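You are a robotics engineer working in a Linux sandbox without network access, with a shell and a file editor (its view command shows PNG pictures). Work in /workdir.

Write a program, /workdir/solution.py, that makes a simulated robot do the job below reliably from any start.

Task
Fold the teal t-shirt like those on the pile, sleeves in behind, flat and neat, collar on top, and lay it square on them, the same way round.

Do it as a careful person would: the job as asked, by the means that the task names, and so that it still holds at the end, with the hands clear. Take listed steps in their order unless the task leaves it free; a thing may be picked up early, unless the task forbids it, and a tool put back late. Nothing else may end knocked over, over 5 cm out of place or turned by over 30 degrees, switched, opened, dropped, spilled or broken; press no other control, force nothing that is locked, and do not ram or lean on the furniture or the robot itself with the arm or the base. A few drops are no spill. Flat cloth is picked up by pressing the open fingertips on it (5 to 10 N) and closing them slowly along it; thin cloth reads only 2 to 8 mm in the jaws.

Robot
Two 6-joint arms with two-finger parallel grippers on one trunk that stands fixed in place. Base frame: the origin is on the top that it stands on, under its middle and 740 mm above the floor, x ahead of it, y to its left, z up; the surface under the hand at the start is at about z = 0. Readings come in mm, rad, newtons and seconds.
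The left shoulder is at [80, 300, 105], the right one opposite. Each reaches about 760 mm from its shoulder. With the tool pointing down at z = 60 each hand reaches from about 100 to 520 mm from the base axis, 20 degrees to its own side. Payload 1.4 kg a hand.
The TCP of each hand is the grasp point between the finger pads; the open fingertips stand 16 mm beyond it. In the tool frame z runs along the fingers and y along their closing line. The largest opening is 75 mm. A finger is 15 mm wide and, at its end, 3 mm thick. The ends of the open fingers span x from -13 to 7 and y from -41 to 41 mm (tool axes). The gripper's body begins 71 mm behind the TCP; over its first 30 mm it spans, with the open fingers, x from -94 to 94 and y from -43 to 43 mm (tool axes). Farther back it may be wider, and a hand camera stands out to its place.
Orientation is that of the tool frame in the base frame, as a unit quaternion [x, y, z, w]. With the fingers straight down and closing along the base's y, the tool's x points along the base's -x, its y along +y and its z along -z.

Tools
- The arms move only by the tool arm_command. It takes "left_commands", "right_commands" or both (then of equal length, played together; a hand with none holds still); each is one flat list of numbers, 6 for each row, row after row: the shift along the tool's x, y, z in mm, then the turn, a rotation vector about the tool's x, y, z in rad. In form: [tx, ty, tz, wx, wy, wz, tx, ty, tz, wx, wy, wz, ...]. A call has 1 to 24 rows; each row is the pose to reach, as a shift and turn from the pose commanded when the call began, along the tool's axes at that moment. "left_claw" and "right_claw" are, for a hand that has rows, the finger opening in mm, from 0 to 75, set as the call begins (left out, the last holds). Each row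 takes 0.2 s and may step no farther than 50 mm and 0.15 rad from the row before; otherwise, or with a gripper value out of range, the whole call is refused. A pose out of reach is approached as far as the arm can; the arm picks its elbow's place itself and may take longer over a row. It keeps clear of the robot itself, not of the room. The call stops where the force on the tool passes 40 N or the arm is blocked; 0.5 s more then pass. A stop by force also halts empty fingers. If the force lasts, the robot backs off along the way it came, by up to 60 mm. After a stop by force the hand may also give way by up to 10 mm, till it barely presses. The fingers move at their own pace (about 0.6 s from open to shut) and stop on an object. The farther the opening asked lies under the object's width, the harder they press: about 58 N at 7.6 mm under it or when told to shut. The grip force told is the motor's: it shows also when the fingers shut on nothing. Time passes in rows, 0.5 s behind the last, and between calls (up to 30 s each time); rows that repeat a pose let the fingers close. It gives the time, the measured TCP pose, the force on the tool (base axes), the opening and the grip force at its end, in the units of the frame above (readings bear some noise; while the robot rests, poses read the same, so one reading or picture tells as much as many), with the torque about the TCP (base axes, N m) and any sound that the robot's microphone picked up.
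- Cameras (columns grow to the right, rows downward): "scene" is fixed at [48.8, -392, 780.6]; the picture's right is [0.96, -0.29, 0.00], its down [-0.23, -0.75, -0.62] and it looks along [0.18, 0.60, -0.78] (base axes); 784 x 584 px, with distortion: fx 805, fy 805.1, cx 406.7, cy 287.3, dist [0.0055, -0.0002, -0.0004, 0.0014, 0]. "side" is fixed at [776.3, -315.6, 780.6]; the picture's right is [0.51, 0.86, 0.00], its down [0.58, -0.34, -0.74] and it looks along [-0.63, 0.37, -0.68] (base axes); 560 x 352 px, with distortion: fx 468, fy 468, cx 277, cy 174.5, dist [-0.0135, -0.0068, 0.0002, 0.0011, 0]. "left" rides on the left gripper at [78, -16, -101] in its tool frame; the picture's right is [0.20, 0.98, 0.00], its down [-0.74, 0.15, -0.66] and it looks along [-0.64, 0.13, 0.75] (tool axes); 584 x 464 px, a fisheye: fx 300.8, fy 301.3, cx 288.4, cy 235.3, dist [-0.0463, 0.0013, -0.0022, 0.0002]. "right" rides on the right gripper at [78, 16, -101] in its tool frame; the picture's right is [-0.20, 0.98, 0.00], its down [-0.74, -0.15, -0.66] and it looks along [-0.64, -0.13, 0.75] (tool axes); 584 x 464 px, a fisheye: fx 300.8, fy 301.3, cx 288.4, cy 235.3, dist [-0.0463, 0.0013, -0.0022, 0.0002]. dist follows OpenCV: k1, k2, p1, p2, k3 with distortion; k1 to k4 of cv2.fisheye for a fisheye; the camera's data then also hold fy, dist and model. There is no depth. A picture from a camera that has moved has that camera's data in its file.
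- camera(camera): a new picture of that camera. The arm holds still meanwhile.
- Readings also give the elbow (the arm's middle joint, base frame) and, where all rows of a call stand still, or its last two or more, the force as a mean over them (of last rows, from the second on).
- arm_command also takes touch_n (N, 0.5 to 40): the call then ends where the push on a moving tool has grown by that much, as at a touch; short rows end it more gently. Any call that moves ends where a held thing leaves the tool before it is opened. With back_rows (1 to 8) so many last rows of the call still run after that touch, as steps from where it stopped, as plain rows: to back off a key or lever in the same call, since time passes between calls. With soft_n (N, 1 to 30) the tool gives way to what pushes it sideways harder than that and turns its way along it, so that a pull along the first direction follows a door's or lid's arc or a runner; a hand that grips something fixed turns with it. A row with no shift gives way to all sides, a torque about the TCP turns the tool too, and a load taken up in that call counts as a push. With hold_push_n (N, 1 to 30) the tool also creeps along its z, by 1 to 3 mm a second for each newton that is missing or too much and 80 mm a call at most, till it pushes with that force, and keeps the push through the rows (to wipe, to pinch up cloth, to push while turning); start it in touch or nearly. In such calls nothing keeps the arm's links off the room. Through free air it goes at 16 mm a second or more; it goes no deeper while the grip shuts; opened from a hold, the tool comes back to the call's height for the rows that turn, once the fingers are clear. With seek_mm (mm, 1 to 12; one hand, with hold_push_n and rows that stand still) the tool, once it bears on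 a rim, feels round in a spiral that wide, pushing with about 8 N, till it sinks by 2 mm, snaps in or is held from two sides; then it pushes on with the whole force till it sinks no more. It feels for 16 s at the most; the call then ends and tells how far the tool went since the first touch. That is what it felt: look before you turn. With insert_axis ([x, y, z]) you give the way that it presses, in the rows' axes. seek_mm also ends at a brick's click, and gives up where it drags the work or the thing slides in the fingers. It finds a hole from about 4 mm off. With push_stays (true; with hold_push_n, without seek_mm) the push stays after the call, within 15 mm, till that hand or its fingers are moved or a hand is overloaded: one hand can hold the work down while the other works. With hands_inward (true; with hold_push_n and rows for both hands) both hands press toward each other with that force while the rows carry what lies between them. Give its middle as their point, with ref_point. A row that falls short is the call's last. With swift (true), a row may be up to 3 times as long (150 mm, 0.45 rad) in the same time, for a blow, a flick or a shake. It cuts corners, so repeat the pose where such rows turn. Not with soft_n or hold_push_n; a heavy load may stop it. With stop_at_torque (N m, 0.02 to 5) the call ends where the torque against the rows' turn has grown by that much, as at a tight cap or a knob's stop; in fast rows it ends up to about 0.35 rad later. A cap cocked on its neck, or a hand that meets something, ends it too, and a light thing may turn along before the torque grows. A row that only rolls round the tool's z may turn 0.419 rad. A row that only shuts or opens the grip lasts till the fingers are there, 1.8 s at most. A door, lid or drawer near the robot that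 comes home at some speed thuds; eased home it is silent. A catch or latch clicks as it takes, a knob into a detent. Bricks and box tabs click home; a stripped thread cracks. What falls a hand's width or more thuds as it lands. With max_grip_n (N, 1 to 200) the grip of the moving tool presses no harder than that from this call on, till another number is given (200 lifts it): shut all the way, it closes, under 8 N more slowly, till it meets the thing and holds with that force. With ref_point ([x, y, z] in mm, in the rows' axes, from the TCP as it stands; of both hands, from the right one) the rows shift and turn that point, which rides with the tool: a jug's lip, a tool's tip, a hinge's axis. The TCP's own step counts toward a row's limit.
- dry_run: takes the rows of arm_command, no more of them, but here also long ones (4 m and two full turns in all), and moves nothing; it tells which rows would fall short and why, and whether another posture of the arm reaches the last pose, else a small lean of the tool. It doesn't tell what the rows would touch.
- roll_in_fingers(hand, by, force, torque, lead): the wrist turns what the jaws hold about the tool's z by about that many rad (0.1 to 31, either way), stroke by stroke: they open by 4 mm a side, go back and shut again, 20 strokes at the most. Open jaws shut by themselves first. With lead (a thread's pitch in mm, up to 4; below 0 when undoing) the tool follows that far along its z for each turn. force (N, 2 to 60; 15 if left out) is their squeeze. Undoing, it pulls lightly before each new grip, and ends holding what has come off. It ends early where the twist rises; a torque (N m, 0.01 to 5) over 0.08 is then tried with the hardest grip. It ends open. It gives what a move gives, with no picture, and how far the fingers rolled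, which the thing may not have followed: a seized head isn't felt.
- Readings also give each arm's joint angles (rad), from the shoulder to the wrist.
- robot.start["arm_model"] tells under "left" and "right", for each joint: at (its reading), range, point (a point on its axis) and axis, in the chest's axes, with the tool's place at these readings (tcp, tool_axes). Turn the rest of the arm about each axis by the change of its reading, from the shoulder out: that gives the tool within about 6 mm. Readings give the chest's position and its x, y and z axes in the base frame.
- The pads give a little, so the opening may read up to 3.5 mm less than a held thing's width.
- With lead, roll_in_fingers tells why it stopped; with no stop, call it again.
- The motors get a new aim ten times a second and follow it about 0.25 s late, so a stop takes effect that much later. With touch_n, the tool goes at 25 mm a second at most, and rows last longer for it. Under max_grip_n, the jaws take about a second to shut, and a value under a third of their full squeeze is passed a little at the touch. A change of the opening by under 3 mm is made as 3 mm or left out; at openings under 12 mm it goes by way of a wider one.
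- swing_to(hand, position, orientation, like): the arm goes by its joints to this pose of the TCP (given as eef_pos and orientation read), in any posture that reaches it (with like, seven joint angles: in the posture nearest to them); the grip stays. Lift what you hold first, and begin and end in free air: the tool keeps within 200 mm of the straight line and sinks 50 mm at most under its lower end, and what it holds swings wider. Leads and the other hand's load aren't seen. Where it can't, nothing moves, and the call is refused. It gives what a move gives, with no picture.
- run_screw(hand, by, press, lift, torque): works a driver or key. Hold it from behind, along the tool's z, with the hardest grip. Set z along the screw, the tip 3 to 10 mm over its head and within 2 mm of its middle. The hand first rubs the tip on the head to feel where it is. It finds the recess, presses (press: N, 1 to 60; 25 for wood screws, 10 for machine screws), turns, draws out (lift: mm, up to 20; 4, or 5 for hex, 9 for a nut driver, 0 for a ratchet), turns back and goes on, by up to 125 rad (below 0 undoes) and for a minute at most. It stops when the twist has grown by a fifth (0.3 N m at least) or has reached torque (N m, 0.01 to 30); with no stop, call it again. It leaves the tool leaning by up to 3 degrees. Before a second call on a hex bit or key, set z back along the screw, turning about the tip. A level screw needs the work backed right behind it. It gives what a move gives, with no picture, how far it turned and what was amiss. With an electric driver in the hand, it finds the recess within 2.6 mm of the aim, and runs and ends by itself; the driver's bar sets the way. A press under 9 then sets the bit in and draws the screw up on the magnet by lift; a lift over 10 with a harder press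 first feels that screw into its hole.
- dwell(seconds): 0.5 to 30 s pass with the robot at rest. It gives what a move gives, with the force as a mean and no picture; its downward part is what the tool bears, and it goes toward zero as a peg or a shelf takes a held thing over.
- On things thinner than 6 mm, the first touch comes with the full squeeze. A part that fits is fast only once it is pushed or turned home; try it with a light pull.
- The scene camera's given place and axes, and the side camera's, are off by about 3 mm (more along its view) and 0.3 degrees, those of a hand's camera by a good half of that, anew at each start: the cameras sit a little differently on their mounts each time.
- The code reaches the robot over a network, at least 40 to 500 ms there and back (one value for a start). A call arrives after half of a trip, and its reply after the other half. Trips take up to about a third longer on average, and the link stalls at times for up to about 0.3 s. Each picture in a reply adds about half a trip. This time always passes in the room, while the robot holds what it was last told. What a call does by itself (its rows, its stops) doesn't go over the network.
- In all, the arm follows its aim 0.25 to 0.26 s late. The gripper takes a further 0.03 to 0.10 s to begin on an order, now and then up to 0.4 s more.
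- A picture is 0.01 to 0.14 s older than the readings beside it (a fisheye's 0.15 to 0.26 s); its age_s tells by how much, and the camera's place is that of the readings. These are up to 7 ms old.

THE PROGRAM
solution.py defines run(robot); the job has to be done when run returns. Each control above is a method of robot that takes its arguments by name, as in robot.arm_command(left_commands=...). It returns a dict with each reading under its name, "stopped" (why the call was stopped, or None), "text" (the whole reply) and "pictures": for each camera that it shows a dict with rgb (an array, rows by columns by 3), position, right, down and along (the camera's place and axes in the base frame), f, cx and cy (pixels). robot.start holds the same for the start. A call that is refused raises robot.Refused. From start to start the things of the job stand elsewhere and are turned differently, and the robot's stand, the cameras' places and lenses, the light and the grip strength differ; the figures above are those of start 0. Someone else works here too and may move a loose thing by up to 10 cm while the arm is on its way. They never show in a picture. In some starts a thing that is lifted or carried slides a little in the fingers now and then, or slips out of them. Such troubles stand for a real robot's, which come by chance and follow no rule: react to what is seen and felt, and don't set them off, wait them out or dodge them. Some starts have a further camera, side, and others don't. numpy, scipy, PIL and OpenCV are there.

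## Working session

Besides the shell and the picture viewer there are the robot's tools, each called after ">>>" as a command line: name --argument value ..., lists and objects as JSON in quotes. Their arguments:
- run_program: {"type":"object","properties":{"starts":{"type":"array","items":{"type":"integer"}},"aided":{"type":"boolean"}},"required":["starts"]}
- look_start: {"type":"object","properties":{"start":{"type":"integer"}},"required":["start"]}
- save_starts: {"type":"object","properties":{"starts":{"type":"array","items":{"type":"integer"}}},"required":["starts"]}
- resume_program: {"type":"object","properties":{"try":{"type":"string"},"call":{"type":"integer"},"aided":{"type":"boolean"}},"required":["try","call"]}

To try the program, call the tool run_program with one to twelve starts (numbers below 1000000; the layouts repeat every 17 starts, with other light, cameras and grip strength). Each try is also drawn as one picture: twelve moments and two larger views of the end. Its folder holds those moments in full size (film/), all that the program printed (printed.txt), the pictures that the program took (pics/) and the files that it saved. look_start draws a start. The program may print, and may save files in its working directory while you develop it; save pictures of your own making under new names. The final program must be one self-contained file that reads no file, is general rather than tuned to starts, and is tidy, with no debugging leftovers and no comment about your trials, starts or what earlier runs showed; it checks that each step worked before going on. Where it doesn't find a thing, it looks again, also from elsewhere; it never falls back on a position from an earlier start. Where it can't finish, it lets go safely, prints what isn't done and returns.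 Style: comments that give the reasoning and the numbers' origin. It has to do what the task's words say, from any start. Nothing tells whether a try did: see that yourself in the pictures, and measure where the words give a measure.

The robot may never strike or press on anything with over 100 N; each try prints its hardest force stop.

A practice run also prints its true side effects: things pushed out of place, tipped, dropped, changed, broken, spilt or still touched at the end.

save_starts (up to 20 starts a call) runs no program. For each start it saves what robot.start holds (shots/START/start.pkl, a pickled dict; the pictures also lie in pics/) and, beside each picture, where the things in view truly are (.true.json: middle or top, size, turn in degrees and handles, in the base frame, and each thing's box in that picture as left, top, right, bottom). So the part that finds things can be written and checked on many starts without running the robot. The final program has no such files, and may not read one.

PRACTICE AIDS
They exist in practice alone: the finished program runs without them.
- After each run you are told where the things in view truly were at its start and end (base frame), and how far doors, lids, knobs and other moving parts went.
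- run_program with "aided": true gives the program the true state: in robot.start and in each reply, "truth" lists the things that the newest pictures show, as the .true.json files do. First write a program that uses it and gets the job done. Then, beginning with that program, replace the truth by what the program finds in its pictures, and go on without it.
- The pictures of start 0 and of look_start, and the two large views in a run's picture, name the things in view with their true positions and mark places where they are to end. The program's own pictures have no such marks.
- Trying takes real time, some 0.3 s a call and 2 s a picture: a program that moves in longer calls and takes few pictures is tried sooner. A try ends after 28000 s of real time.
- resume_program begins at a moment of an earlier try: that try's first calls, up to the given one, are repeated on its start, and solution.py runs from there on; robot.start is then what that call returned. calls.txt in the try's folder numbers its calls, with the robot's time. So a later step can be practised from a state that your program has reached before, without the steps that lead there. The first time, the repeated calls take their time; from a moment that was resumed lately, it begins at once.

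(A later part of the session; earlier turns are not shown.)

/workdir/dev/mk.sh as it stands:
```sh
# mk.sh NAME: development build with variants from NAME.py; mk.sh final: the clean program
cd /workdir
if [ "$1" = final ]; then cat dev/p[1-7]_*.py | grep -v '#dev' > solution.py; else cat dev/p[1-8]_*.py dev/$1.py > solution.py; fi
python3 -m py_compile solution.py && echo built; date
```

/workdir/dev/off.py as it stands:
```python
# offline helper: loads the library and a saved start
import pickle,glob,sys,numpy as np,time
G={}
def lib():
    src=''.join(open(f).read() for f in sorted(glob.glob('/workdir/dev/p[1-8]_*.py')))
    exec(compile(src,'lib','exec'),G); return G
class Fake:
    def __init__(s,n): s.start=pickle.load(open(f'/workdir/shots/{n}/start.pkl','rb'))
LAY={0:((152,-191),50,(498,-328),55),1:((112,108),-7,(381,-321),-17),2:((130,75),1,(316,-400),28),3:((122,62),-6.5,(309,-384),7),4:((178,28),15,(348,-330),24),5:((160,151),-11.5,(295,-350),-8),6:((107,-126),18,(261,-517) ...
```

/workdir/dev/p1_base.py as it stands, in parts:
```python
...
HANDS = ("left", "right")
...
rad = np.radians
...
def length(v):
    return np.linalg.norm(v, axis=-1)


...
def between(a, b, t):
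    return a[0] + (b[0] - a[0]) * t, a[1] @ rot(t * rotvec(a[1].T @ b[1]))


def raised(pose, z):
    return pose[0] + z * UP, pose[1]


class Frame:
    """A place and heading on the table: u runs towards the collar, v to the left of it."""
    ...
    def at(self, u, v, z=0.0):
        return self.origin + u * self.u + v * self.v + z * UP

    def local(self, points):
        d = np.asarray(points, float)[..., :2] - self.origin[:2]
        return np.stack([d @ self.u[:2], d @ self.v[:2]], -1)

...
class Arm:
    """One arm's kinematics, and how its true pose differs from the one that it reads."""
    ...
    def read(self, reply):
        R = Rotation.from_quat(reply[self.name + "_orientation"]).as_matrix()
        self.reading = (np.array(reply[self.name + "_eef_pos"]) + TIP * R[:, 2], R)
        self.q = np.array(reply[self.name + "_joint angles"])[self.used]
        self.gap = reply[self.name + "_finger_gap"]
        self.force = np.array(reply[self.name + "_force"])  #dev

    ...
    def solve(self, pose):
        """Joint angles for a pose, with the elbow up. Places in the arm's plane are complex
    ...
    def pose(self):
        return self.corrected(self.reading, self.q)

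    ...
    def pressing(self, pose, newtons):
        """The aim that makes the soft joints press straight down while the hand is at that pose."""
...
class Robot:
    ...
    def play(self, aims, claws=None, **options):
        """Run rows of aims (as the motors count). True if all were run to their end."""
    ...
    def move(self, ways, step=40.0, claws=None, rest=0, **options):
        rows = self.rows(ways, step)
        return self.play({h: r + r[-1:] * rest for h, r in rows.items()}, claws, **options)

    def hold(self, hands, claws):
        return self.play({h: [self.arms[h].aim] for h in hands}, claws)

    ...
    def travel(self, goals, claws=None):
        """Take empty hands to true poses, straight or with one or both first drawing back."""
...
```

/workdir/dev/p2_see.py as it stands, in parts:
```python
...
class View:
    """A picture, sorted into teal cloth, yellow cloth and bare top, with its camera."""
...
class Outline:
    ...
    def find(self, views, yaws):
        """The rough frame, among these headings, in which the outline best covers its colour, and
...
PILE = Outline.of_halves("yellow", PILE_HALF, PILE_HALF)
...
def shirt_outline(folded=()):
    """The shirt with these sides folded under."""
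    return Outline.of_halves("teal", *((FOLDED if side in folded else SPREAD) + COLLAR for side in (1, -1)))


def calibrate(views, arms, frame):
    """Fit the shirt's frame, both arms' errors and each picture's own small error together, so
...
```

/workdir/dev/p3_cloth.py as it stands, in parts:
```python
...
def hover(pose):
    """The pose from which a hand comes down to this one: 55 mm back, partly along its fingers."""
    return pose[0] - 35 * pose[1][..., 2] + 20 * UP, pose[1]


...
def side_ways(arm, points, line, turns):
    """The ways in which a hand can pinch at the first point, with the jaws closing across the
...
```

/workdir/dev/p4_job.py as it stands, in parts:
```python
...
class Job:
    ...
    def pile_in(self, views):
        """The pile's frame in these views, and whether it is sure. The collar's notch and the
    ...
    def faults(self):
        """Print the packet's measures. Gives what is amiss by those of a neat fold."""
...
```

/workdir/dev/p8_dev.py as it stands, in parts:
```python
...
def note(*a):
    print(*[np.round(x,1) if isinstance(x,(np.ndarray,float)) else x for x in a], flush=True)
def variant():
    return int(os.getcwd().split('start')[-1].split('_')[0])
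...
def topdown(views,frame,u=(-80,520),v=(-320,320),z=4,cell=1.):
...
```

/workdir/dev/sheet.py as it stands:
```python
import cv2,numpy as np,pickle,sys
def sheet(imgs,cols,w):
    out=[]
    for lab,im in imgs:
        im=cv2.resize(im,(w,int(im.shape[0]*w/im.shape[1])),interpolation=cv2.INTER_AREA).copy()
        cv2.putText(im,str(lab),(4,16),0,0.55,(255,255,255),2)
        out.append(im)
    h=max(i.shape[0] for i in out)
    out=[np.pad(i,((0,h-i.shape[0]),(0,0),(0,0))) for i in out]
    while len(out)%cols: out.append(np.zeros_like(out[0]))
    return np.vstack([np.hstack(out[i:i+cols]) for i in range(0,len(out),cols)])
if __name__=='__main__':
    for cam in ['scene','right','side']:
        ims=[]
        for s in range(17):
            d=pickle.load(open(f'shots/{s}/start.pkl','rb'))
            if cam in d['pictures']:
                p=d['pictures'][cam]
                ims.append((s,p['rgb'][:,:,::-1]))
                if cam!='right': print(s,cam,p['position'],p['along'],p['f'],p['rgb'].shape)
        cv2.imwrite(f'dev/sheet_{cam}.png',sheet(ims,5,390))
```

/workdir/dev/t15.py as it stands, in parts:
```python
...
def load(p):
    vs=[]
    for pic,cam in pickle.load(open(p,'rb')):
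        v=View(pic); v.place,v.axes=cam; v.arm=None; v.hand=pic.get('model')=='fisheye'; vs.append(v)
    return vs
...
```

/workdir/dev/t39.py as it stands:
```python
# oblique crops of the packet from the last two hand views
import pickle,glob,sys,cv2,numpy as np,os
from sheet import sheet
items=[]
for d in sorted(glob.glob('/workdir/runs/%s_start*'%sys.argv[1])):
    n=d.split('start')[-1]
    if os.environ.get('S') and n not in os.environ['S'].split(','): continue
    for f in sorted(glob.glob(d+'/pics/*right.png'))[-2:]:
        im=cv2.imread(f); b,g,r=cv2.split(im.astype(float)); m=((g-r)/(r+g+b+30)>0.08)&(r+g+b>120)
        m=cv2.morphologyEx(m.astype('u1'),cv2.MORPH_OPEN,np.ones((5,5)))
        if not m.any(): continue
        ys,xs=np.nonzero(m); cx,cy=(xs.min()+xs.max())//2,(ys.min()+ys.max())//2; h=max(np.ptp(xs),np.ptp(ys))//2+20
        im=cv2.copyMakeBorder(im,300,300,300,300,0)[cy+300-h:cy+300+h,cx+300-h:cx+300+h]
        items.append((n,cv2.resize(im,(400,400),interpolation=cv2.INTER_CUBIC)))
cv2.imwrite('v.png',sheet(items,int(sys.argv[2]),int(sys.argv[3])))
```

>>> run_program --starts '[20401,20402,20403,20404,20405,20408,20409,20411,20414,20415,20416,20413]'

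```text
start 20401: the program ran to its end; ended at 123 s after 66 calls; force stops 0; side effects: none; picture: runs/044_start20401/film.png
truly, at the start (base frame, mm): teal t-shirt middle [342.0, 78.0, 2.0], its own corners (two of the hem, then the upper outer ends) [[134.0, 273.0, 2.0], [91.0, -57.0, 2.0], [423.0, -187.0, 3.0], [489.0, 313.0, 3.0]], the middle of its top edge [543.0, 52.0, 2.0], 100% lying open; folded yellow t-shirt middle [381.0, -321.0, 31.0], turned -107.0 degrees; folded red t-shirt middle [388.0, -331.0, 10.0], turned -109.0 degrees; button tin middle [670.0, -460.0, 146.0], turned -90.0 degrees; starch tin middle [670.0, 520.0, 159.0], turned -90.0 degrees; soap tin middle [670.0, 650.0, 139.0], turned -90.0 degrees
truly, at the end (base frame, mm): teal t-shirt middle [380.0, -314.0, 56.0], its own corners (two of the hem, then the upper outer ends) [[443.0, -337.0, 47.0], [446.0, -336.0, 53.0], [465.0, -278.0, 56.0], [429.0, -370.0, 59.0]], the middle of its top edge [499.0, -320.0, 42.0], 27% lying open; folded yellow t-shirt middle [381.0, -321.0, 31.0], turned -107.0 degrees; folded red t-shirt middle [388.0, -331.0, 10.0], turned -109.0 degrees; button tin middle [670.0, -460.0, 146.0], turned -90.0 degrees; starch tin middle [670.0, 520.0, 159.0], turned -90.0 degrees
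The packet measures 238 by 187 mm (the pile 229 by 189). Its edges are within 21 mm of the pile's, its collar 11 mm off its middle.
The shirt lies folded on the pile.

start 20402: the program ran to its end; ended at 123 s after 66 calls; force stops 0; side effects: none; picture: runs/044_start20402/film.png
truly, at the start (base frame, mm): teal t-shirt middle [361.0, 81.0, 2.0], its own corners (two of the hem, then the upper outer ends) [[126.0, 242.0, 2.0], [133.0, -91.0, 2.0], [481.0, -168.0, 3.0], [470.0, 336.0, 3.0]], the middle of its top edge [564.0, 86.0, 2.0], 100% lying open; folded yellow t-shirt middle [316.0, -400.0, 31.0], turned -62.0 degrees; folded red t-shirt middle [328.0, -405.0, 10.0], turned -64.0 degrees; button tin middle [670.0, -460.0, 146.0], turned -90.0 degrees; starch tin middle [670.0, 520.0, 159.0], turned -90.0 degrees; soap tin middle [670.0, 650.0, 139.0], turned -90.0 degrees
truly, at the end (base frame, mm): teal t-shirt middle [312.0, -408.0, 57.0], its own corners (two of the hem, then the upper outer ends) [[377.0, -376.0, 54.0], [387.0, -384.0, 58.0], [356.0, -336.0, 52.0], [396.0, -418.0, 69.0]], the middle of its top edge [406.0, -345.0, 43.0], 27% lying open; folded yellow t-shirt middle [316.0, -400.0, 31.0], turned -62.0 degrees; folded red t-shirt middle [328.0, -405.0, 10.0], turned -64.0 degrees; button tin middle [670.0, -460.0, 146.0], turned -90.0 degrees; starch tin middle [670.0, 520.0, 159.0], turned -90.0 degrees
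The packet measures 230 by 187 mm (the pile 229 by 189). Its edges are within 6 mm of the pile's, its collar 1 mm off its middle.
The shirt lies folded on the pile.

start 20403: the program ran to its end; ended at 127 s after 67 calls; force stops 0; side effects: none; picture: runs/044_start20403/film.png
truly, at the start (base frame, mm): teal t-shirt middle [352.0, 36.0, 2.0], its own corners (two of the hem, then the upper outer ends) [[141.0, 228.0, 2.0], [103.0, -103.0, 2.0], [437.0, -227.0, 3.0], [494.0, 274.0, 3.0]], the middle of its top edge [554.0, 13.0, 2.0], 100% lying open; folded yellow t-shirt middle [309.0, -384.0, 31.0], turned -83.0 degrees; folded red t-shirt middle [322.0, -386.0, 10.0], turned -85.0 degrees; starch tin middle [620.0, 470.0, 159.0], turned -90.0 degrees; button tin middle [620.0, -510.0, 146.0], turned -90.0 degrees; soap tin middle [620.0, 600.0, 139.0], turned -90.0 degrees
truly, at the end (base frame, mm): teal t-shirt middle [301.0, -386.0, 58.0], its own corners (two of the hem, then the upper outer ends) [[339.0, -369.0, 48.0], [351.0, -371.0, 46.0], [346.0, -334.0, 43.0], [371.0, -407.0, 49.0]], the middle of its top edge [428.0, -373.0, 36.0], 27% lying open; folded yellow t-shirt middle [309.0, -384.0, 31.0], turned -83.0 degrees; folded red t-shirt middle [322.0, -386.0, 10.0], turned -85.0 degrees; starch tin middle [620.0, 470.0, 159.0], turned -90.0 degrees; button tin middle [620.0, -510.0, 146.0], turned -90.0 degrees; soap tin middle [620.0, 600.0, 139.0], turned -90.0 degrees
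The packet measures 232 by 171 mm (the pile 229 by 189). Its edges are within 12 mm of the pile's, its collar 2 mm off its middle.
The shirt lies folded on the pile.

start 20404: the program ran to its end; ended at 104 s after 66 calls; force stops 0; side effects: none; picture: runs/044_start20404/film.png
truly, at the start (base frame, mm): teal t-shirt middle [402.0, 90.0, 2.0], its own corners (two of the hem, then the upper outer ends) [[134.0, 189.0, 2.0], [223.0, -132.0, 2.0], [579.0, -123.0, 3.0], [445.0, 363.0, 3.0]], the middle of its top edge [597.0, 143.0, 2.0], 100% lying open; folded yellow t-shirt middle [348.0, -330.0, 31.0], turned -66.0 degrees; folded red t-shirt middle [360.0, -333.0, 10.0], turned -69.0 degrees; button tin middle [670.0, -460.0, 146.0], turned -90.0 degrees; starch tin middle [670.0, 520.0, 159.0], turned -90.0 degrees; soap tin middle [670.0, 650.0, 139.0], turned -90.0 degrees
truly, at the end (base frame, mm): teal t-shirt middle [340.0, -334.0, 59.0], its own corners (two of the hem, then the upper outer ends) [[404.0, -300.0, 54.0], [413.0, -319.0, 55.0], [375.0, -272.0, 57.0], [429.0, -334.0, 61.0]], the middle of its top edge [449.0, -289.0, 43.0], 26% lying open; folded yellow t-shirt middle [348.0, -330.0, 31.0], turned -66.0 degrees; folded red t-shirt middle [360.0, -333.0, 10.0], turned -69.0 degrees; button tin middle [670.0, -460.0, 146.0], turned -90.0 degrees; starch tin middle [670.0, 520.0, 159.0], turned -90.0 degrees
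The packet measures 232 by 192 mm (the pile 229 by 189). Its edges are within 4 mm of the pile's, its collar 2 mm off its middle.
The shirt lies folded on the pile.

start 20405: the program ran to its end; ended at 154 s after 67 calls; force stops 0; side effects: none; picture: runs/044_start20405/film.png
truly, at the start (base frame, mm): teal t-shirt middle [387.0, 105.0, 2.0], its own corners (two of the hem, then the upper outer ends) [[193.0, 314.0, 2.0], [127.0, -12.0, 2.0], [449.0, -165.0, 3.0], [550.0, 329.0, 3.0]], the middle of its top edge [586.0, 64.0, 2.0], 100% lying open; folded yellow t-shirt middle [295.0, -350.0, 31.0], turned -98.0 degrees; folded red t-shirt middle [304.0, -365.0, 10.0], turned -101.0 degrees; button tin middle [670.0, -460.0, 146.0], turned -90.0 degrees; starch tin middle [670.0, 520.0, 159.0], turned -90.0 degrees; soap tin middle [670.0, 650.0, 139.0], turned -90.0 degrees
truly, at the end (base frame, mm): teal t-shirt middle [286.0, -347.0, 57.0], its own corners (two of the hem, then the upper outer ends) [[338.0, -373.0, 49.0], [353.0, -350.0, 52.0], [360.0, -303.0, 48.0], [334.0, -426.0, 61.0]], the middle of its top edge [401.0, -369.0, 43.0], 26% lying open; folded yellow t-shirt middle [295.0, -350.0, 31.0], turned -98.0 degrees; folded red t-shirt middle [304.0, -365.0, 10.0], turned -101.0 degrees; button tin middle [670.0, -460.0, 146.0], turned -90.0 degrees; starch tin middle [670.0, 520.0, 159.0], turned -90.0 degrees
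The packet measures 232 by 177 mm (the pile 229 by 189). Its edges are within 10 mm of the pile's, its collar 7 mm off its middle.
The shirt lies folded on the pile.

start 20408: the program ran to its end; ended at 123 s after 66 calls; force stops 0; side effects: none; picture: runs/044_start20408/film.png
truly, at the start (base frame, mm): teal t-shirt middle [397.0, 91.0, 2.0], its own corners (two of the hem, then the upper outer ends) [[159.0, 248.0, 2.0], [172.0, -84.0, 2.0], [522.0, -156.0, 3.0], [502.0, 348.0, 3.0]], the middle of its top edge [600.0, 99.0, 2.0], 100% lying open; folded yellow t-shirt middle [352.0, -386.0, 31.0], turned -68.0 degrees; folded red t-shirt middle [365.0, -389.0, 10.0], turned -70.0 degrees; button tin middle [670.0, -460.0, 146.0], turned -90.0 degrees; starch tin middle [670.0, 520.0, 159.0], turned -90.0 degrees; soap tin middle [670.0, 650.0, 139.0], turned -90.0 degrees
truly, at the end (base frame, mm): teal t-shirt middle [334.0, -387.0, 58.0], its own corners (two of the hem, then the upper outer ends) [[397.0, -377.0, 48.0], [394.0, -360.0, 54.0], [372.0, -305.0, 58.0], [407.0, -394.0, 59.0]], the middle of its top edge [444.0, -348.0, 43.0], 25% lying open; folded yellow t-shirt middle [352.0, -386.0, 31.0], turned -68.0 degrees; folded red t-shirt middle [365.0, -389.0, 10.0], turned -70.0 degrees; button tin middle [670.0, -460.0, 146.0], turned -90.0 degrees; starch tin middle [670.0, 520.0, 159.0], turned -90.0 degrees
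The packet measures 233 by 163 mm (the pile 229 by 189). Its edges are within 20 mm of the pile's, its collar 2 mm off its middle.
Not done: the packet's size is over 25 mm from the pile's

start 20409: the program ran to its end; ended at 126 s after 67 calls; force stops 0; side effects: none; picture: runs/044_start20409/film.png
truly, at the start (base frame, mm): teal t-shirt middle [377.0, 86.0, 2.0], its own corners (two of the hem, then the upper outer ends) [[105.0, 173.0, 2.0], [208.0, -144.0, 2.0], [563.0, -119.0, 3.0], [408.0, 361.0, 3.0]], the middle of its top edge [570.0, 148.0, 2.0], 100% lying open; folded yellow t-shirt middle [365.0, -392.0, 31.0], turned -100.0 degrees; folded red t-shirt middle [373.0, -406.0, 10.0], turned -102.0 degrees; button tin middle [620.0, -460.0, 146.0], turned -90.0 degrees; starch tin middle [620.0, 520.0, 159.0], turned -90.0 degrees; soap tin middle [620.0, 650.0, 139.0], turned -90.0 degrees
truly, at the end (base frame, mm): teal t-shirt middle [356.0, -400.0, 58.0], its own corners (two of the hem, then the upper outer ends) [[408.0, -416.0, 49.0], [417.0, -412.0, 50.0], [442.0, -365.0, 56.0], [413.0, -469.0, 62.0]], the middle of its top edge [472.0, -425.0, 43.0], 27% lying open; folded yellow t-shirt middle [364.0, -392.0, 31.0], turned -100.0 degrees; folded red t-shirt middle [373.0, -406.0, 10.0], turned -102.0 degrees; button tin middle [620.0, -460.0, 146.0], turned -90.0 degrees; starch tin middle [620.0, 520.0, 159.0], turned -90.0 degrees
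The packet measures 233 by 184 mm (the pile 229 by 189). Its edges are within 16 mm of the pile's, its collar 2 mm off its middle.
The shirt lies folded on the pile.

start 20411: the program ran to its end; ended at 116 s after 67 calls; force stops 0; side effects: none; picture: runs/044_start20411/film.png
truly, at the start (base frame, mm): teal t-shirt middle [382.0, 68.0, 2.0], its own corners (two of the hem, then the upper outer ends) [[112.0, 160.0, 2.0], [209.0, -159.0, 2.0], [565.0, -140.0, 3.0], [418.0, 342.0, 3.0]], the middle of its top edge [576.0, 127.0, 2.0], 100% lying open; folded yellow t-shirt middle [299.0, -408.0, 31.0], turned -76.0 degrees; folded red t-shirt middle [312.0, -407.0, 10.0], turned -78.0 degrees; button tin middle [620.0, -460.0, 146.0], turned -90.0 degrees; starch tin middle [620.0, 520.0, 159.0], turned -90.0 degrees; soap tin middle [620.0, 650.0, 139.0], turned -90.0 degrees
truly, at the end (base frame, mm): teal t-shirt middle [292.0, -409.0, 58.0], its own corners (two of the hem, then the upper outer ends) [[358.0, -385.0, 50.0], [359.0, -379.0, 55.0], [346.0, -337.0, 59.0], [364.0, -431.0, 65.0]], the middle of its top edge [396.0, -394.0, 51.0], 25% lying open; folded yellow t-shirt middle [299.0, -408.0, 31.0], turned -76.0 degrees; folded red t-shirt middle [312.0, -407.0, 10.0], turned -78.0 degrees; button tin middle [620.0, -460.0, 146.0], turned -90.0 degrees; starch tin middle [620.0, 520.0, 159.0], turned -90.0 degrees
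The packet measures 233 by 178 mm (the pile 229 by 189). Its edges are within 9 mm of the pile's, its collar 1 mm off its middle.
The shirt lies folded on the pile.

start 20414: the program ran to its end; ended at 127 s after 66 calls; force stops 0; side effects: none; picture: runs/044_start20414/film.png
truly, at the start (base frame, mm): teal t-shirt middle [392.0, 85.0, 2.0], its own corners (two of the hem, then the upper outer ends) [[231.0, 321.0, 2.0], [117.0, 8.0, 2.0], [413.0, -191.0, 3.0], [586.0, 283.0, 3.0]], the middle of its top edge [582.0, 16.0, 2.0], 100% lying open; folded yellow t-shirt middle [318.0, -377.0, 31.0], turned -98.0 degrees; folded red t-shirt middle [326.0, -393.0, 10.0], turned -100.0 degrees; button tin middle [670.0, -460.0, 146.0], turned -90.0 degrees; starch tin middle [670.0, 520.0, 159.0], turned -90.0 degrees; soap tin middle [670.0, 650.0, 139.0], turned -90.0 degrees
truly, at the end (base frame, mm): teal t-shirt middle [308.0, -375.0, 58.0], its own corners (two of the hem, then the upper outer ends) [[368.0, -376.0, 46.0], [377.0, -369.0, 52.0], [361.0, -353.0, 51.0], [359.0, -434.0, 61.0]], the middle of its top edge [424.0, -381.0, 43.0], 26% lying open; folded yellow t-shirt middle [318.0, -377.0, 31.0], turned -98.0 degrees; folded red t-shirt middle [326.0, -393.0, 10.0], turned -100.0 degrees; button tin middle [670.0, -460.0, 146.0], turned -90.0 degrees; starch tin middle [670.0, 520.0, 159.0], turned -90.0 degrees
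The packet measures 225 by 177 mm (the pile 229 by 189). Its edges are within 13 mm of the pile's, its collar 3 mm off its middle.
The shirt lies folded on the pile.

start 20415: the program ran to its end; ended at 125 s after 65 calls; force stops 0; side effects: none; picture: runs/044_start20415/film.png
truly, at the start (base frame, mm): teal t-shirt middle [378.0, 57.0, 2.0], its own corners (two of the hem, then the upper outer ends) [[213.0, 290.0, 2.0], [105.0, -25.0, 2.0], [405.0, -219.0, 3.0], [568.0, 259.0, 3.0]], the middle of its top edge [570.0, -9.0, 2.0], 100% lying open; folded yellow t-shirt middle [271.0, -352.0, 31.0], turned -65.0 degrees; folded red t-shirt middle [283.0, -356.0, 10.0], turned -68.0 degrees; starch tin middle [620.0, 470.0, 159.0], turned -90.0 degrees; button tin middle [620.0, -510.0, 146.0], turned -90.0 degrees; soap tin middle [620.0, 600.0, 139.0], turned -90.0 degrees
truly, at the end (base frame, mm): teal t-shirt middle [257.0, -360.0, 57.0], its own corners (two of the hem, then the upper outer ends) [[318.0, -322.0, 46.0], [319.0, -318.0, 52.0], [283.0, -287.0, 59.0], [333.0, -363.0, 56.0]], the middle of its top edge [367.0, -318.0, 43.0], 26% lying open; folded yellow t-shirt middle [271.0, -352.0, 31.0], turned -65.0 degrees; folded red t-shirt middle [283.0, -356.0, 10.0], turned -68.0 degrees; starch tin middle [620.0, 470.0, 159.0], turned -90.0 degrees; button tin middle [620.0, -510.0, 146.0], turned -90.0 degrees
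The packet measures 229 by 173 mm (the pile 229 by 189). Its edges are within 10 mm of the pile's, its collar 2 mm off its middle.
The shirt lies folded on the pile.

start 20416: the program ran to its end; ended at 127 s after 65 calls; force stops 0; side effects: none; picture: runs/044_start20416/film.png
truly, at the start (base frame, mm): teal t-shirt middle [382.0, -27.0, 2.0], its own corners (two of the hem, then the upper outer ends) [[192.0, 185.0, 2.0], [120.0, -140.0, 2.0], [439.0, -298.0, 3.0], [548.0, 194.0, 3.0]], the middle of its top edge [580.0, -71.0, 2.0], 100% lying open; folded yellow t-shirt middle [338.0, -437.0, 31.0], turned -85.0 degrees; folded red t-shirt middle [352.0, -441.0, 10.0], turned -88.0 degrees; starch tin middle [670.0, 370.0, 159.0], turned -90.0 degrees; soap tin middle [670.0, 500.0, 139.0], turned -90.0 degrees; button tin middle [670.0, -610.0, 146.0], turned -90.0 degrees
truly, at the end (base frame, mm): teal t-shirt middle [325.0, -441.0, 57.0], its own corners (two of the hem, then the upper outer ends) [[395.0, -424.0, 51.0], [388.0, -432.0, 58.0], [381.0, -406.0, 52.0], [402.0, -477.0, 67.0]], the middle of its top edge [439.0, -427.0, 46.0], 27% lying open; folded yellow t-shirt middle [338.0, -437.0, 31.0], turned -85.0 degrees; folded red t-shirt middle [352.0, -441.0, 10.0], turned -88.0 degrees; starch tin middle [670.0, 370.0, 159.0], turned -90.0 degrees
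The packet measures 231 by 194 mm (the pile 229 by 189). Its edges are within 10 mm of the pile's, its collar 2 mm off its middle.
The shirt lies folded on the pile.

start 20413: the program ran to its end; ended at 114 s after 65 calls; force stops 0; side effects: none; picture: runs/044_start20413/film.png
truly, at the start (base frame, mm): teal t-shirt middle [337.0, 104.0, 2.0], its own corners (two of the hem, then the upper outer ends) [[53.0, 81.0, 2.0], [269.0, -172.0, 2.0], [588.0, -14.0, 3.0], [261.0, 370.0, 3.0]], the middle of its top edge [491.0, 236.0, 2.0], 100% lying open; folded yellow t-shirt middle [475.0, -335.0, 31.0], turned -13.0 degrees; folded red t-shirt middle [487.0, -330.0, 10.0], turned -16.0 degrees
truly, at the end (base frame, mm): teal t-shirt middle [479.0, -339.0, 60.0], its own corners (two of the hem, then the upper outer ends) [[469.0, -281.0, 57.0], [471.0, -278.0, 52.0], [485.0, -287.0, 78.0], [528.0, -279.0, 67.0]], the middle of its top edge [507.0, -223.0, 59.0], 27% lying open; folded yellow t-shirt middle [475.0, -335.0, 31.0], turned -13.0 degrees; folded red t-shirt middle [487.0, -330.0, 10.0], turned -16.0 degrees
The packet measures 228 by 169 mm (the pile 229 by 189). Its edges are within 11 mm of the pile's, its collar 2 mm off its middle.
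The shirt lies folded on the pile.
```

```bash
cd /workdir/dev; cp ../solution.py old/final_044.py; python3 t39.py 044 6 280
```

```text
(no output)
```

View /workdir/dev/v.png

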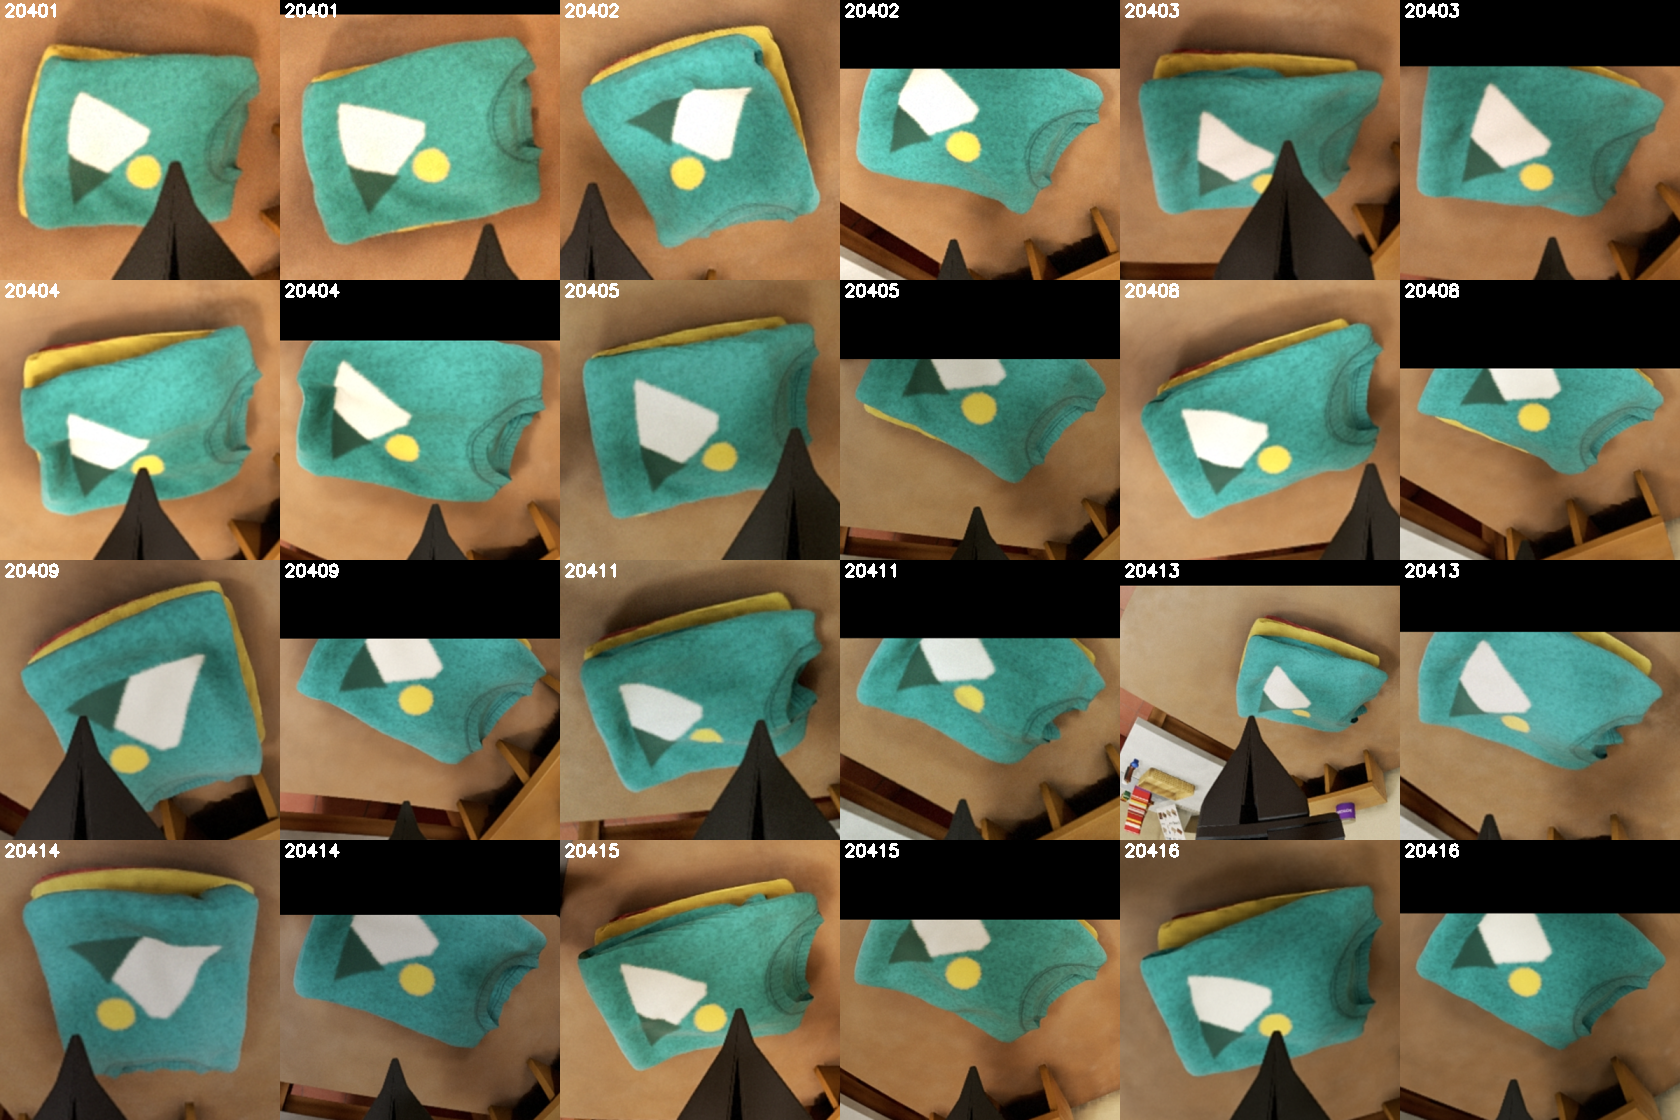

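```bash
cd /workdir; ls runs/044_start20411/pics | tr '\n' ' '; cat runs/044_start20411/pics/000_right.json; echo; tail -12 runs/044_start20411/calls.txt; grep -l "queue" dev/*.py; grep -n "queue" -B3 -A12 dev/$(grep -l queue dev/e*.py | tail -1 | xargs basename) | head -60
```

```text
000_left.json 000_left.png 000_right.json 000_right.png 000_scene.json 000_scene.png 000_side.json 000_side.png 002_left.json 002_left.png 003_right.json 003_right.png 005_left.json 005_left.png 006_right.json 006_right.png 009_left.json 009_left.png 010_right.json 010_right.png 012_right.json 012_right.png 015_right.json 015_right.png 019_left.json 019_left.png 020_right.json 020_right.png 021_scene.json 021_scene.png 032_left.json 032_left.png 034_right.json 034_right.png 038_left.json 038_left.png 039_right.json 039_right.png 040_scene.json 040_scene.png 051_left.json 051_left.png 053_right.json 053_right.png 057_right.json 057_right.png 059_right.json 059_right.png 063_right.json 063_right.png 064_scene.json 064_scene.png 072_right.json 072_right.png 073_scene.json 073_scene.png 079_right.json 079_right.png 081_right.json 081_right.png {"position": [323.3, -281.7, 221.1], "right": [0.2002, 0.9797, -0.0021], "down": [0.7611, -0.1542, 0.63], "along": [0.6169, -0.1277, -0.7766], "f": 300.8, "cx": 288.4, "cy": 235.3, "fy": 301.3, "dist": [-0.0463, 0.0013, -0.0022, 0.0002], "model": "fisheye", "age_s": 0.244}
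56 97.8 s arm_command
57 99.8 s arm_command
58 99.9 s camera
59 100.0 s camera
60 103.6 s arm_command
61 109.2 s arm_command
62 110.4 s arm_command
63 112.0 s arm_command
64 112.1 s camera
65 113.9 s arm_command
66 114.0 s camera
67 115.5 s arm_command
dev/e20.py
172-    def __getattr__(s,k): return getattr(s.r,k)
173-def run(robot):
174-    import sys,json,glob; sys.stdout=open('log.txt','w'); n=variant()
175:    Q=json.load(open('/workdir/dev/queue.json')); P=Q.pop(0); json.dump(Q,open('/workdir/dev/queue.json','w')); note('variant',P)
176-    d=sorted(glob.glob('/workdir/runs/*_start%d/f.pkl'%n))[0][:-5]
177-    bot=Robot(Resumed(robot,n)); L=LAY[n%17]; pile=Frame(L[2],rad(L[3]))
178-    for h,e in pickle.load(open(d+'err.pkl','rb')).items():
179-        a=bot.arms[h]; a.error=e; a.read(robot.start); a.aim=a.reading
180-    o,y,_=pickle.load(open(d+'f.pkl','rb'))
181-    try: carry(bot,Frame(o,y),pile,P); final(bot,pile)
182-    except GiveUp as e: note('gave up',e)
```

```bash
cd /workdir; sed -n 165,173p dev/e20.py; cat dev/ps.py; cat dev/sheet.py; python3 - <<'E'
import pickle,numpy as np
for n in (0,1,2,7):
    s=pickle.load(open(f'/workdir/shots/{n}/start.pkl','rb')); m=s['arm_model']['right']; print(np.round(m['point'][0],1),np.round(m['point'][1],1),s['chest position'])
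E
```

```text
    bot.move({'right':w.poses[1:m[3]]},step=32,rest=2); cv2.imwrite('hang.png',bot.look('scene').picture['rgb'][...,::-1]); note('  held',w.arm.gap)
    bot.move({'right':w.poses[m[3]:m[4]]},step=22,rest=3)
    bot.move({'right':w.poses[m[4]:-2]},step=32)
    note('   down',(w.arm.pose[0]-w.poses[-3][0]).round().tolist(),w.arm.gap,bot.reply['clock'])
    bot.hold(['right'],1,claws={'right':28}); bot.move({'right':w.poses[-2:]},step=30)
class Resumed:
    def __init__(s,robot,base): s.r=robot; s.start=pickle.load(open('/workdir/shots/%d/start.pkl'%(base%17),'rb'))
    def __getattr__(s,k): return getattr(s.r,k)
def run(robot):
import sys,cv2,glob,os
sys.path.insert(0,'/workdir/dev')
from sheet import sheet
run=sys.argv[1]; cols=int(sys.argv[2]); w=int(sys.argv[3]); pats=sys.argv[4:]
d=glob.glob(f'/workdir/runs/{run}*')[0]
fs=[]
for p in pats: fs+=sorted(glob.glob(f'{d}/{p}' if '.' in p else f'{d}/pics/*{p}*.png'))
cv2.imwrite('/workdir/dev/v.png',sheet([(os.path.basename(f)[:-4],cv2.imread(f)) for f in fs],cols,w))
import cv2,numpy as np,pickle,sys
def sheet(imgs,cols,w):
    out=[]
    for lab,im in imgs:
        im=cv2.resize(im,(w,int(im.shape[0]*w/im.shape[1])),interpolation=cv2.INTER_AREA).copy()
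        cv2.putText(im,str(lab),(4,16),0,0.55,(255,255,255),2)
        out.append(im)
    h=max(i.shape[0] for i in out)
    out=[np.pad(i,((0,h-i.shape[0]),(0,0),(0,0))) for i in out]
    while len(out)%cols: out.append(np.zeros_like(out[0]))
    return np.vstack([np.hstack(out[i:i+cols]) for i in range(0,len(out),cols)])
if __name__=='__main__':
    for cam in ['scene','right','side']:
        ims=[]
        for s in range(17):
            d=pickle.load(open(f'shots/{s}/start.pkl','rb'))
            if cam in d['pictures']:
                p=d['pictures'][cam]
                ims.append((s,p['rgb'][:,:,::-1]))
                if cam!='right': print(s,cam,p['position'],p['along'],p['f'],p['rgb'].shape)
        cv2.imwrite(f'dev/sheet_{cam}.png',sheet(ims,5,390))
[  60.  -300.   -40.9] [  80.  -299.8    0. ] [0.0, -0.0, 105.1]
[  60.  -300.   -40.9] [  80.  -299.8    0. ] [0.1, 0.1, 105.1]
[  60.  -300.   -40.9] [  80.  -299.8    0. ] [0.1, 0.1, 105.2]
[  60.  -300.   -40.9] [  80.  -299.8    0. ] [-0.2, 0.1, 105.1]
```

```bash
cd /workdir/dev; mkdir -p state; cat > rep.py <<'E'
# replays a run's calibration from its pictures; draws the end from above and stores the state for resumed runs
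from off import *
import json,os,re
globals().update(lib())
from sheet import sheet
S0=Fake(0).start
def mount(h):
    p=S0['pictures'][h]; a=Arm(h,S0); t,R=a.reading
    return R.T@(np.array(p['position'])-t), np.array([p[k] for k in('right','down','along')])@R
MO={h:mount(h) for h in HANDS}
def load(f,arms):
    p=json.load(open(f[:-3]+'json')); p['rgb']=cv2.imread(f)[...,::-1].copy(); c=f.split('_')[-1][:-4]
    if c in HANDS:
        o,M=MO[c]; R=Rotation.from_matrix(np.array([p[k] for k in('right','down','along')]).T@M).as_matrix()
        arms[c].q=arms[c].solve((np.array(p['position'])-R@o,R))
    return View(p,arms.get(c))
def replay(d):
    n=int(d.split('start')[-1]); job=Job(Fake(n%17)); A=job.arms
    F=sorted(glob.glob(d+'/pics/*.png')); first=[f for f in F if '/000_' in f]; first+=F[len(first):len(first)+6]
    V=[load(f,A) for f in first]
    fr,c=shirt_outline().find(V,rad(np.arange(0,360,5))); calibrate(V,A,fr)
    sc=[i for i,f in enumerate(F) if f.endswith('scene.png')]
    G['note']=lambda *a:None
    k=sc[-2]-1   # the hover view before the carry; the two before it show the pile
    pile,sure=job.pile_in([load(f,A) for f in F[k-2:k]])
    pickle.dump(dict(err={h:a.error for h,a in A.items()},pile=(pile.origin,pile.yaw),run=d),open(f'/workdir/dev/state/{n}.pkl','wb'))
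    E=[load(f,A) for f in F[-2:]]
    im=topdown(E,pile,(-150,150),(-150,150),60)
    for a,b in PILE.points[::6,:2]: cv2.circle(im,(int(150-b),int(150-a)),0,(0,0,0),-1)
    return n,im
if __name__=='__main__':
    D=[d for r in sys.argv[1:] for d in sorted(glob.glob(f'/workdir/runs/{r}_start*')) if not os.environ.get('S') or d.split('start')[-1] in os.environ['S'].split(',')]
    cv2.imwrite('v.png',sheet([replay(d) for d in D],int(os.environ.get('COLS',4)),int(os.environ.get('W',330))))
E
time python3 rep.py 044; cp v.png v1.png; S=1037,1049,1032,1173,1185,1138,1122,1134 python3 rep.py 042 043; ls state
```

```text
1032.pkl
1037.pkl
1049.pkl
1122.pkl
1134.pkl
1138.pkl
1173.pkl
1185.pkl
20401.pkl
20402.pkl
20403.pkl
20404.pkl
20405.pkl
20408.pkl
20409.pkl
20411.pkl
20413.pkl
20414.pkl
20415.pkl
20416.pkl
real	0m16.611s
user	0m18.915s
sys	0m1.057s
```

View /workdir/dev/v1.png

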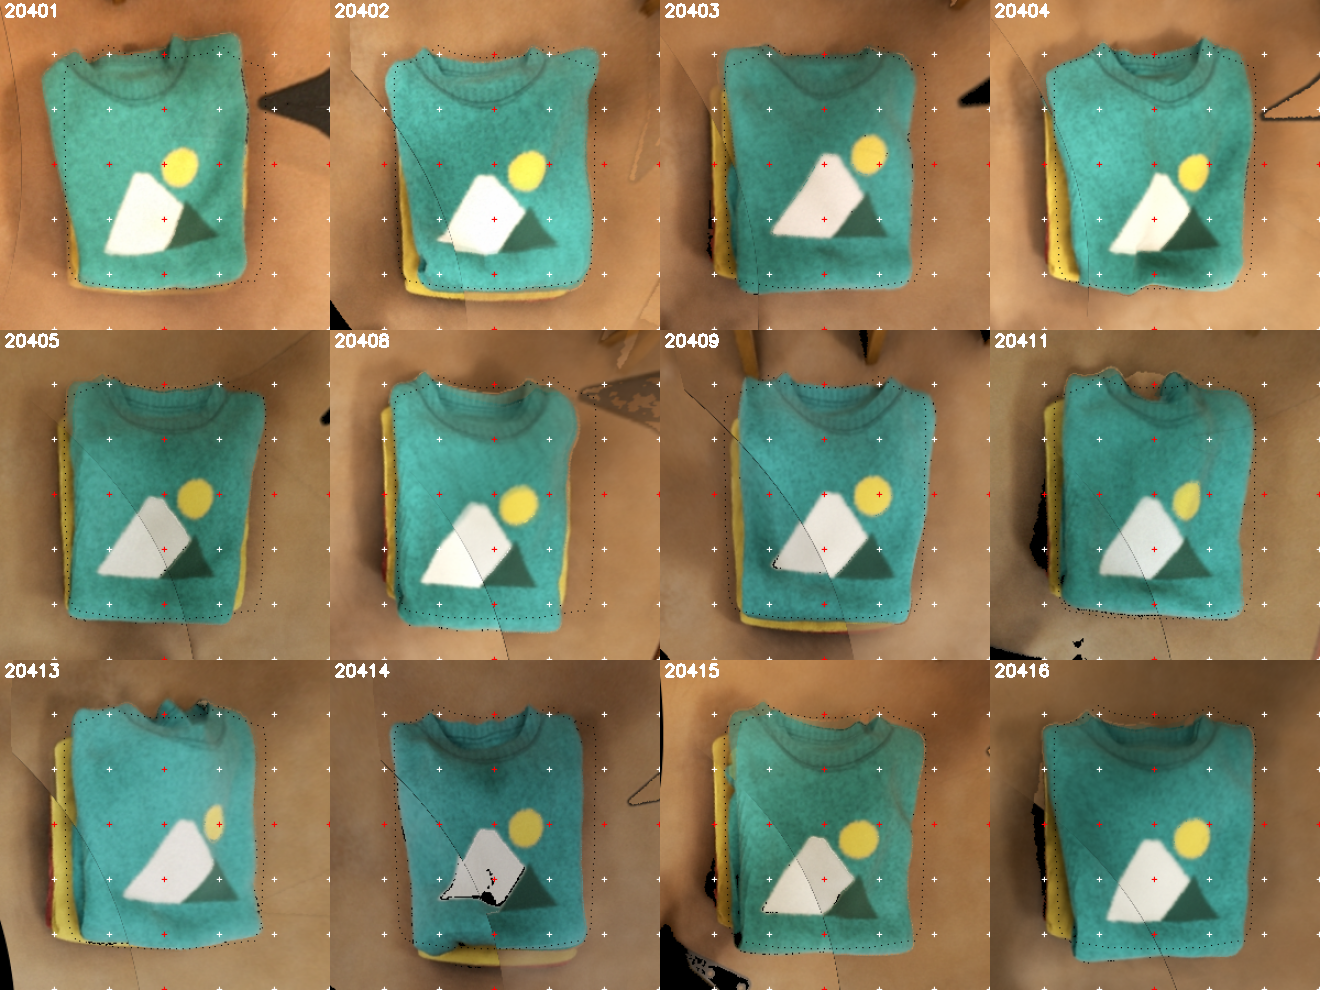

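```bash
cd /workdir/dev; cat > e31.py <<'E'
class Resumed:
    def __init__(s,robot,base): s.r=robot; s.start=pickle.load(open('/workdir/shots/%d/start.pkl'%(base%17),'rb'))
    def __getattr__(s,k): return getattr(s.r,k)
def stroke(job,a,b,z=52,n=3,opening=75,across=False,to=None):
    f,arm,bot=job.pile,job.carrier,job.bot
    pts=np.array([f.at(*a,z),f.at(*a,z),f.at(*b,z),f.at(*b,z),f.at(*b,z+45)])
    line=f.yaw+(0 if across else np.pi/2)
    W=sorted((w for w,_ in side_ways(arm,pts,line,np.zeros((5,3)))),key=lambda w:w.cost)
    if not W: note('no way'); return
    w=W[0]; h=arm.name; P=w.poses
    bot.travel({h:hover(P[0])},claws={h:opening})
    rows=bot.rows({h:[raised(P[0],25),raised(P[0],10)]},20)[h]; pr=arm.pressing(P[0],n)
    rows+=[between(rows[-1],pr,t) for t in (.5,1,1)]
    bot.play({h:rows}); note(' press',round(w.cost),f.local(arm.pose[0]).round(),arm.pose[0][2].round(),arm.force.round())
    pe=arm.pressing(P[2],n); k=int(length(P[2][0]-P[0][0])/6)+1
    bot.play({h:[between(pr,pe,(i+1)/k) for i in range(k)]+[pe]},{h:to} if to is not None else None); note(' slid ',f.local(arm.pose[0]).round(),arm.pose[0][2].round(),arm.force.round(),arm.gap)
    bot.move({h:[raised(P[2],20),P[4]]},20)
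def tug(job,a,b,z=52,n=6,opening=35,lift=12,across=False):
    f,arm,bot=job.pile,job.carrier,job.bot
    pts=np.array([f.at(*a,z),f.at(*a,z+lift),f.at(*b,z+lift),f.at(*b,z+6),f.at(*b,z+45)])
    line=f.yaw+(0 if across else np.pi/2)
    W=sorted((w for w,_ in side_ways(arm,pts,line,np.zeros((5,3)))),key=lambda w:w.cost)
    if not W: note('no way'); return
    w=W[0]; h=arm.name; P=w.poses
    bot.travel({h:hover(P[0])},claws={h:opening})
    rows=bot.rows({h:[raised(P[0],25),raised(P[0],10)]},20)[h]; pr=arm.pressing(P[0],n)
    rows+=[between(rows[-1],pr,t) for t in (.5,1,1)]
    bot.play({h:rows}); bot.hold([h],{h:0}); note(' shut',round(w.cost),f.local(arm.pose[0]).round(),arm.pose[0][2].round(),arm.force.round(),arm.gap)
    bot.move({h:P[1:4]},10); note(' down ',f.local(arm.pose[0]).round(),arm.pose[0][2].round(),arm.gap)
    bot.hold([h],{h:opening}); bot.move({h:[raised(P[3],15),P[4]]},20)
def run(robot):
    import sys,json; sys.stdout=open('log.txt','w'); n=variant()
    Q=json.load(open('/workdir/dev/queue.json')); P=Q.pop(0); json.dump(Q,open('/workdir/dev/queue.json','w')); note('variant',P)
    S=pickle.load(open('/workdir/dev/state/%d.pkl'%n,'rb'))
    job=Job(Resumed(robot,n)); job.pile=Frame(*S['pile']); job.carrier=job.arms['right']
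    for h,a in job.arms.items(): a.error=S['err'][h]; a.read(robot.start); a.aim=a.reading
    for op,kw in P: globals()[op](job,**kw)
    note(job.faults())
E
cat > q.py <<'E'
import json
def Q(*l): json.dump(l,open('/workdir/dev/queue.json','w'))
def S(a,b,**k): return ['stroke',dict(a=a,b=b,**k)]
def T(a,b,**k): return ['tug',dict(a=a,b=b,**k)]
E
cat > rv.py <<'E'
# before and after sheet for resumed runs FROM..TO
import sys,glob,cv2,re,pickle
from sheet import sheet
import subprocess
I=[]
for r in range(int(sys.argv[1]),int(sys.argv[2])+1):
    for d in glob.glob('/workdir/runs/%03d_*'%r):
        L=open(d+'/log.txt').read().split('\n')
        print(r,d.split('start')[-1],L[0][8:200])
        for l in L[1:]:
            l=re.sub(r'\s+',' ',l)
            if l.startswith(' own'): print('     ',re.search(r'z \[.*top [\d.]+',l).group(0),l.split('None')[-1])
            elif l.startswith('RESULT'): print('     ',l[7:])
            elif l and not l.startswith(('The packet','[]')): print('     ',l)
        im=cv2.imread(d+'/end.png')
        if im is not None: I.append(('%d %s'%(r,d.split('start')[-1]),im[50:350,50:350]))
cv2.imwrite('v.png',sheet(I,4,330))
E
sh mk.sh e31; for n in 044_start20413 044_start20411 044_start20404 042_start1049 043_start1173 043_start1185 043_start1138 042_start1037 044_start20408; do echo $n $(tail -1 ../runs/$n/calls.txt); done
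python3 -c "
from q import *
A=[S((45,55),(45,80)),S((45,-55),(45,-75))]
Q(A,A,[T((60,60),(60,85))],[S((20,-35),(20,-35),opening=20,across=True,to=75)])"
```

```text
built
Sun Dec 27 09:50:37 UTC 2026
044_start20413 65 113.6 s arm_command
044_start20411 67 115.5 s arm_command
044_start20404 66 104.4 s arm_command
042_start1049 65 93.6 s arm_command
043_start1173 65 104.8 s arm_command
043_start1185 66 106.3 s arm_command
043_start1138 65 128.1 s arm_command
042_start1037 66 100.0 s arm_command
044_start20408 66 123.2 s arm_command
```

>>> resume_program --try "044_start20413" --call 65 --aided true

```text
start 20413: the program ran to its end; ended at 133 s after 12 calls; force stops 0; side effects: none; picture: runs/045_start20413/film.png
truly, at the start (base frame, mm): teal t-shirt middle [337.0, 104.0, 2.0], its own corners (two of the hem, then the upper outer ends) [[53.0, 81.0, 2.0], [269.0, -172.0, 2.0], [588.0, -14.0, 3.0], [261.0, 370.0, 3.0]], the middle of its top edge [491.0, 236.0, 2.0], 100% lying open; folded yellow t-shirt middle [475.0, -335.0, 31.0], turned -13.0 degrees; folded red t-shirt middle [487.0, -330.0, 10.0], turned -16.0 degrees
truly, at the end (base frame, mm): teal t-shirt middle [477.0, -339.0, 58.0], its own corners (two of the hem, then the upper outer ends) [[468.0, -279.0, 56.0], [474.0, -278.0, 50.0], [479.0, -285.0, 73.0], [520.0, -276.0, 62.0]], the middle of its top edge [503.0, -222.0, 51.0], 27% lying open; folded yellow t-shirt middle [475.0, -335.0, 31.0], turned -13.0 degrees; folded red t-shirt middle [487.0, -330.0, 10.0], turned -16.0 degrees
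```

>>> resume_program --try "044_start20411" --call 67 --aided true

```text
start 20411: the program ran to its end; ended at 134 s after 12 calls; force stops 0; side effects: none; picture: runs/046_start20411/film.png
truly, at the start (base frame, mm): teal t-shirt middle [382.0, 68.0, 2.0], its own corners (two of the hem, then the upper outer ends) [[112.0, 160.0, 2.0], [209.0, -159.0, 2.0], [565.0, -140.0, 3.0], [418.0, 342.0, 3.0]], the middle of its top edge [576.0, 127.0, 2.0], 100% lying open; folded yellow t-shirt middle [299.0, -408.0, 31.0], turned -76.0 degrees; folded red t-shirt middle [312.0, -407.0, 10.0], turned -78.0 degrees; button tin middle [620.0, -460.0, 146.0], turned -90.0 degrees; starch tin middle [620.0, 520.0, 159.0], turned -90.0 degrees; soap tin middle [620.0, 650.0, 139.0], turned -90.0 degrees
truly, at the end (base frame, mm): teal t-shirt middle [292.0, -406.0, 56.0], its own corners (two of the hem, then the upper outer ends) [[358.0, -381.0, 50.0], [359.0, -375.0, 55.0], [342.0, -334.0, 57.0], [364.0, -430.0, 68.0]], the middle of its top edge [392.0, -392.0, 46.0], 25% lying open; folded yellow t-shirt middle [299.0, -408.0, 31.0], turned -76.0 degrees; folded red t-shirt middle [312.0, -407.0, 10.0], turned -78.0 degrees; button tin middle [620.0, -460.0, 146.0], turned -90.0 degrees; starch tin middle [620.0, 520.0, 159.0], turned -90.0 degrees
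```

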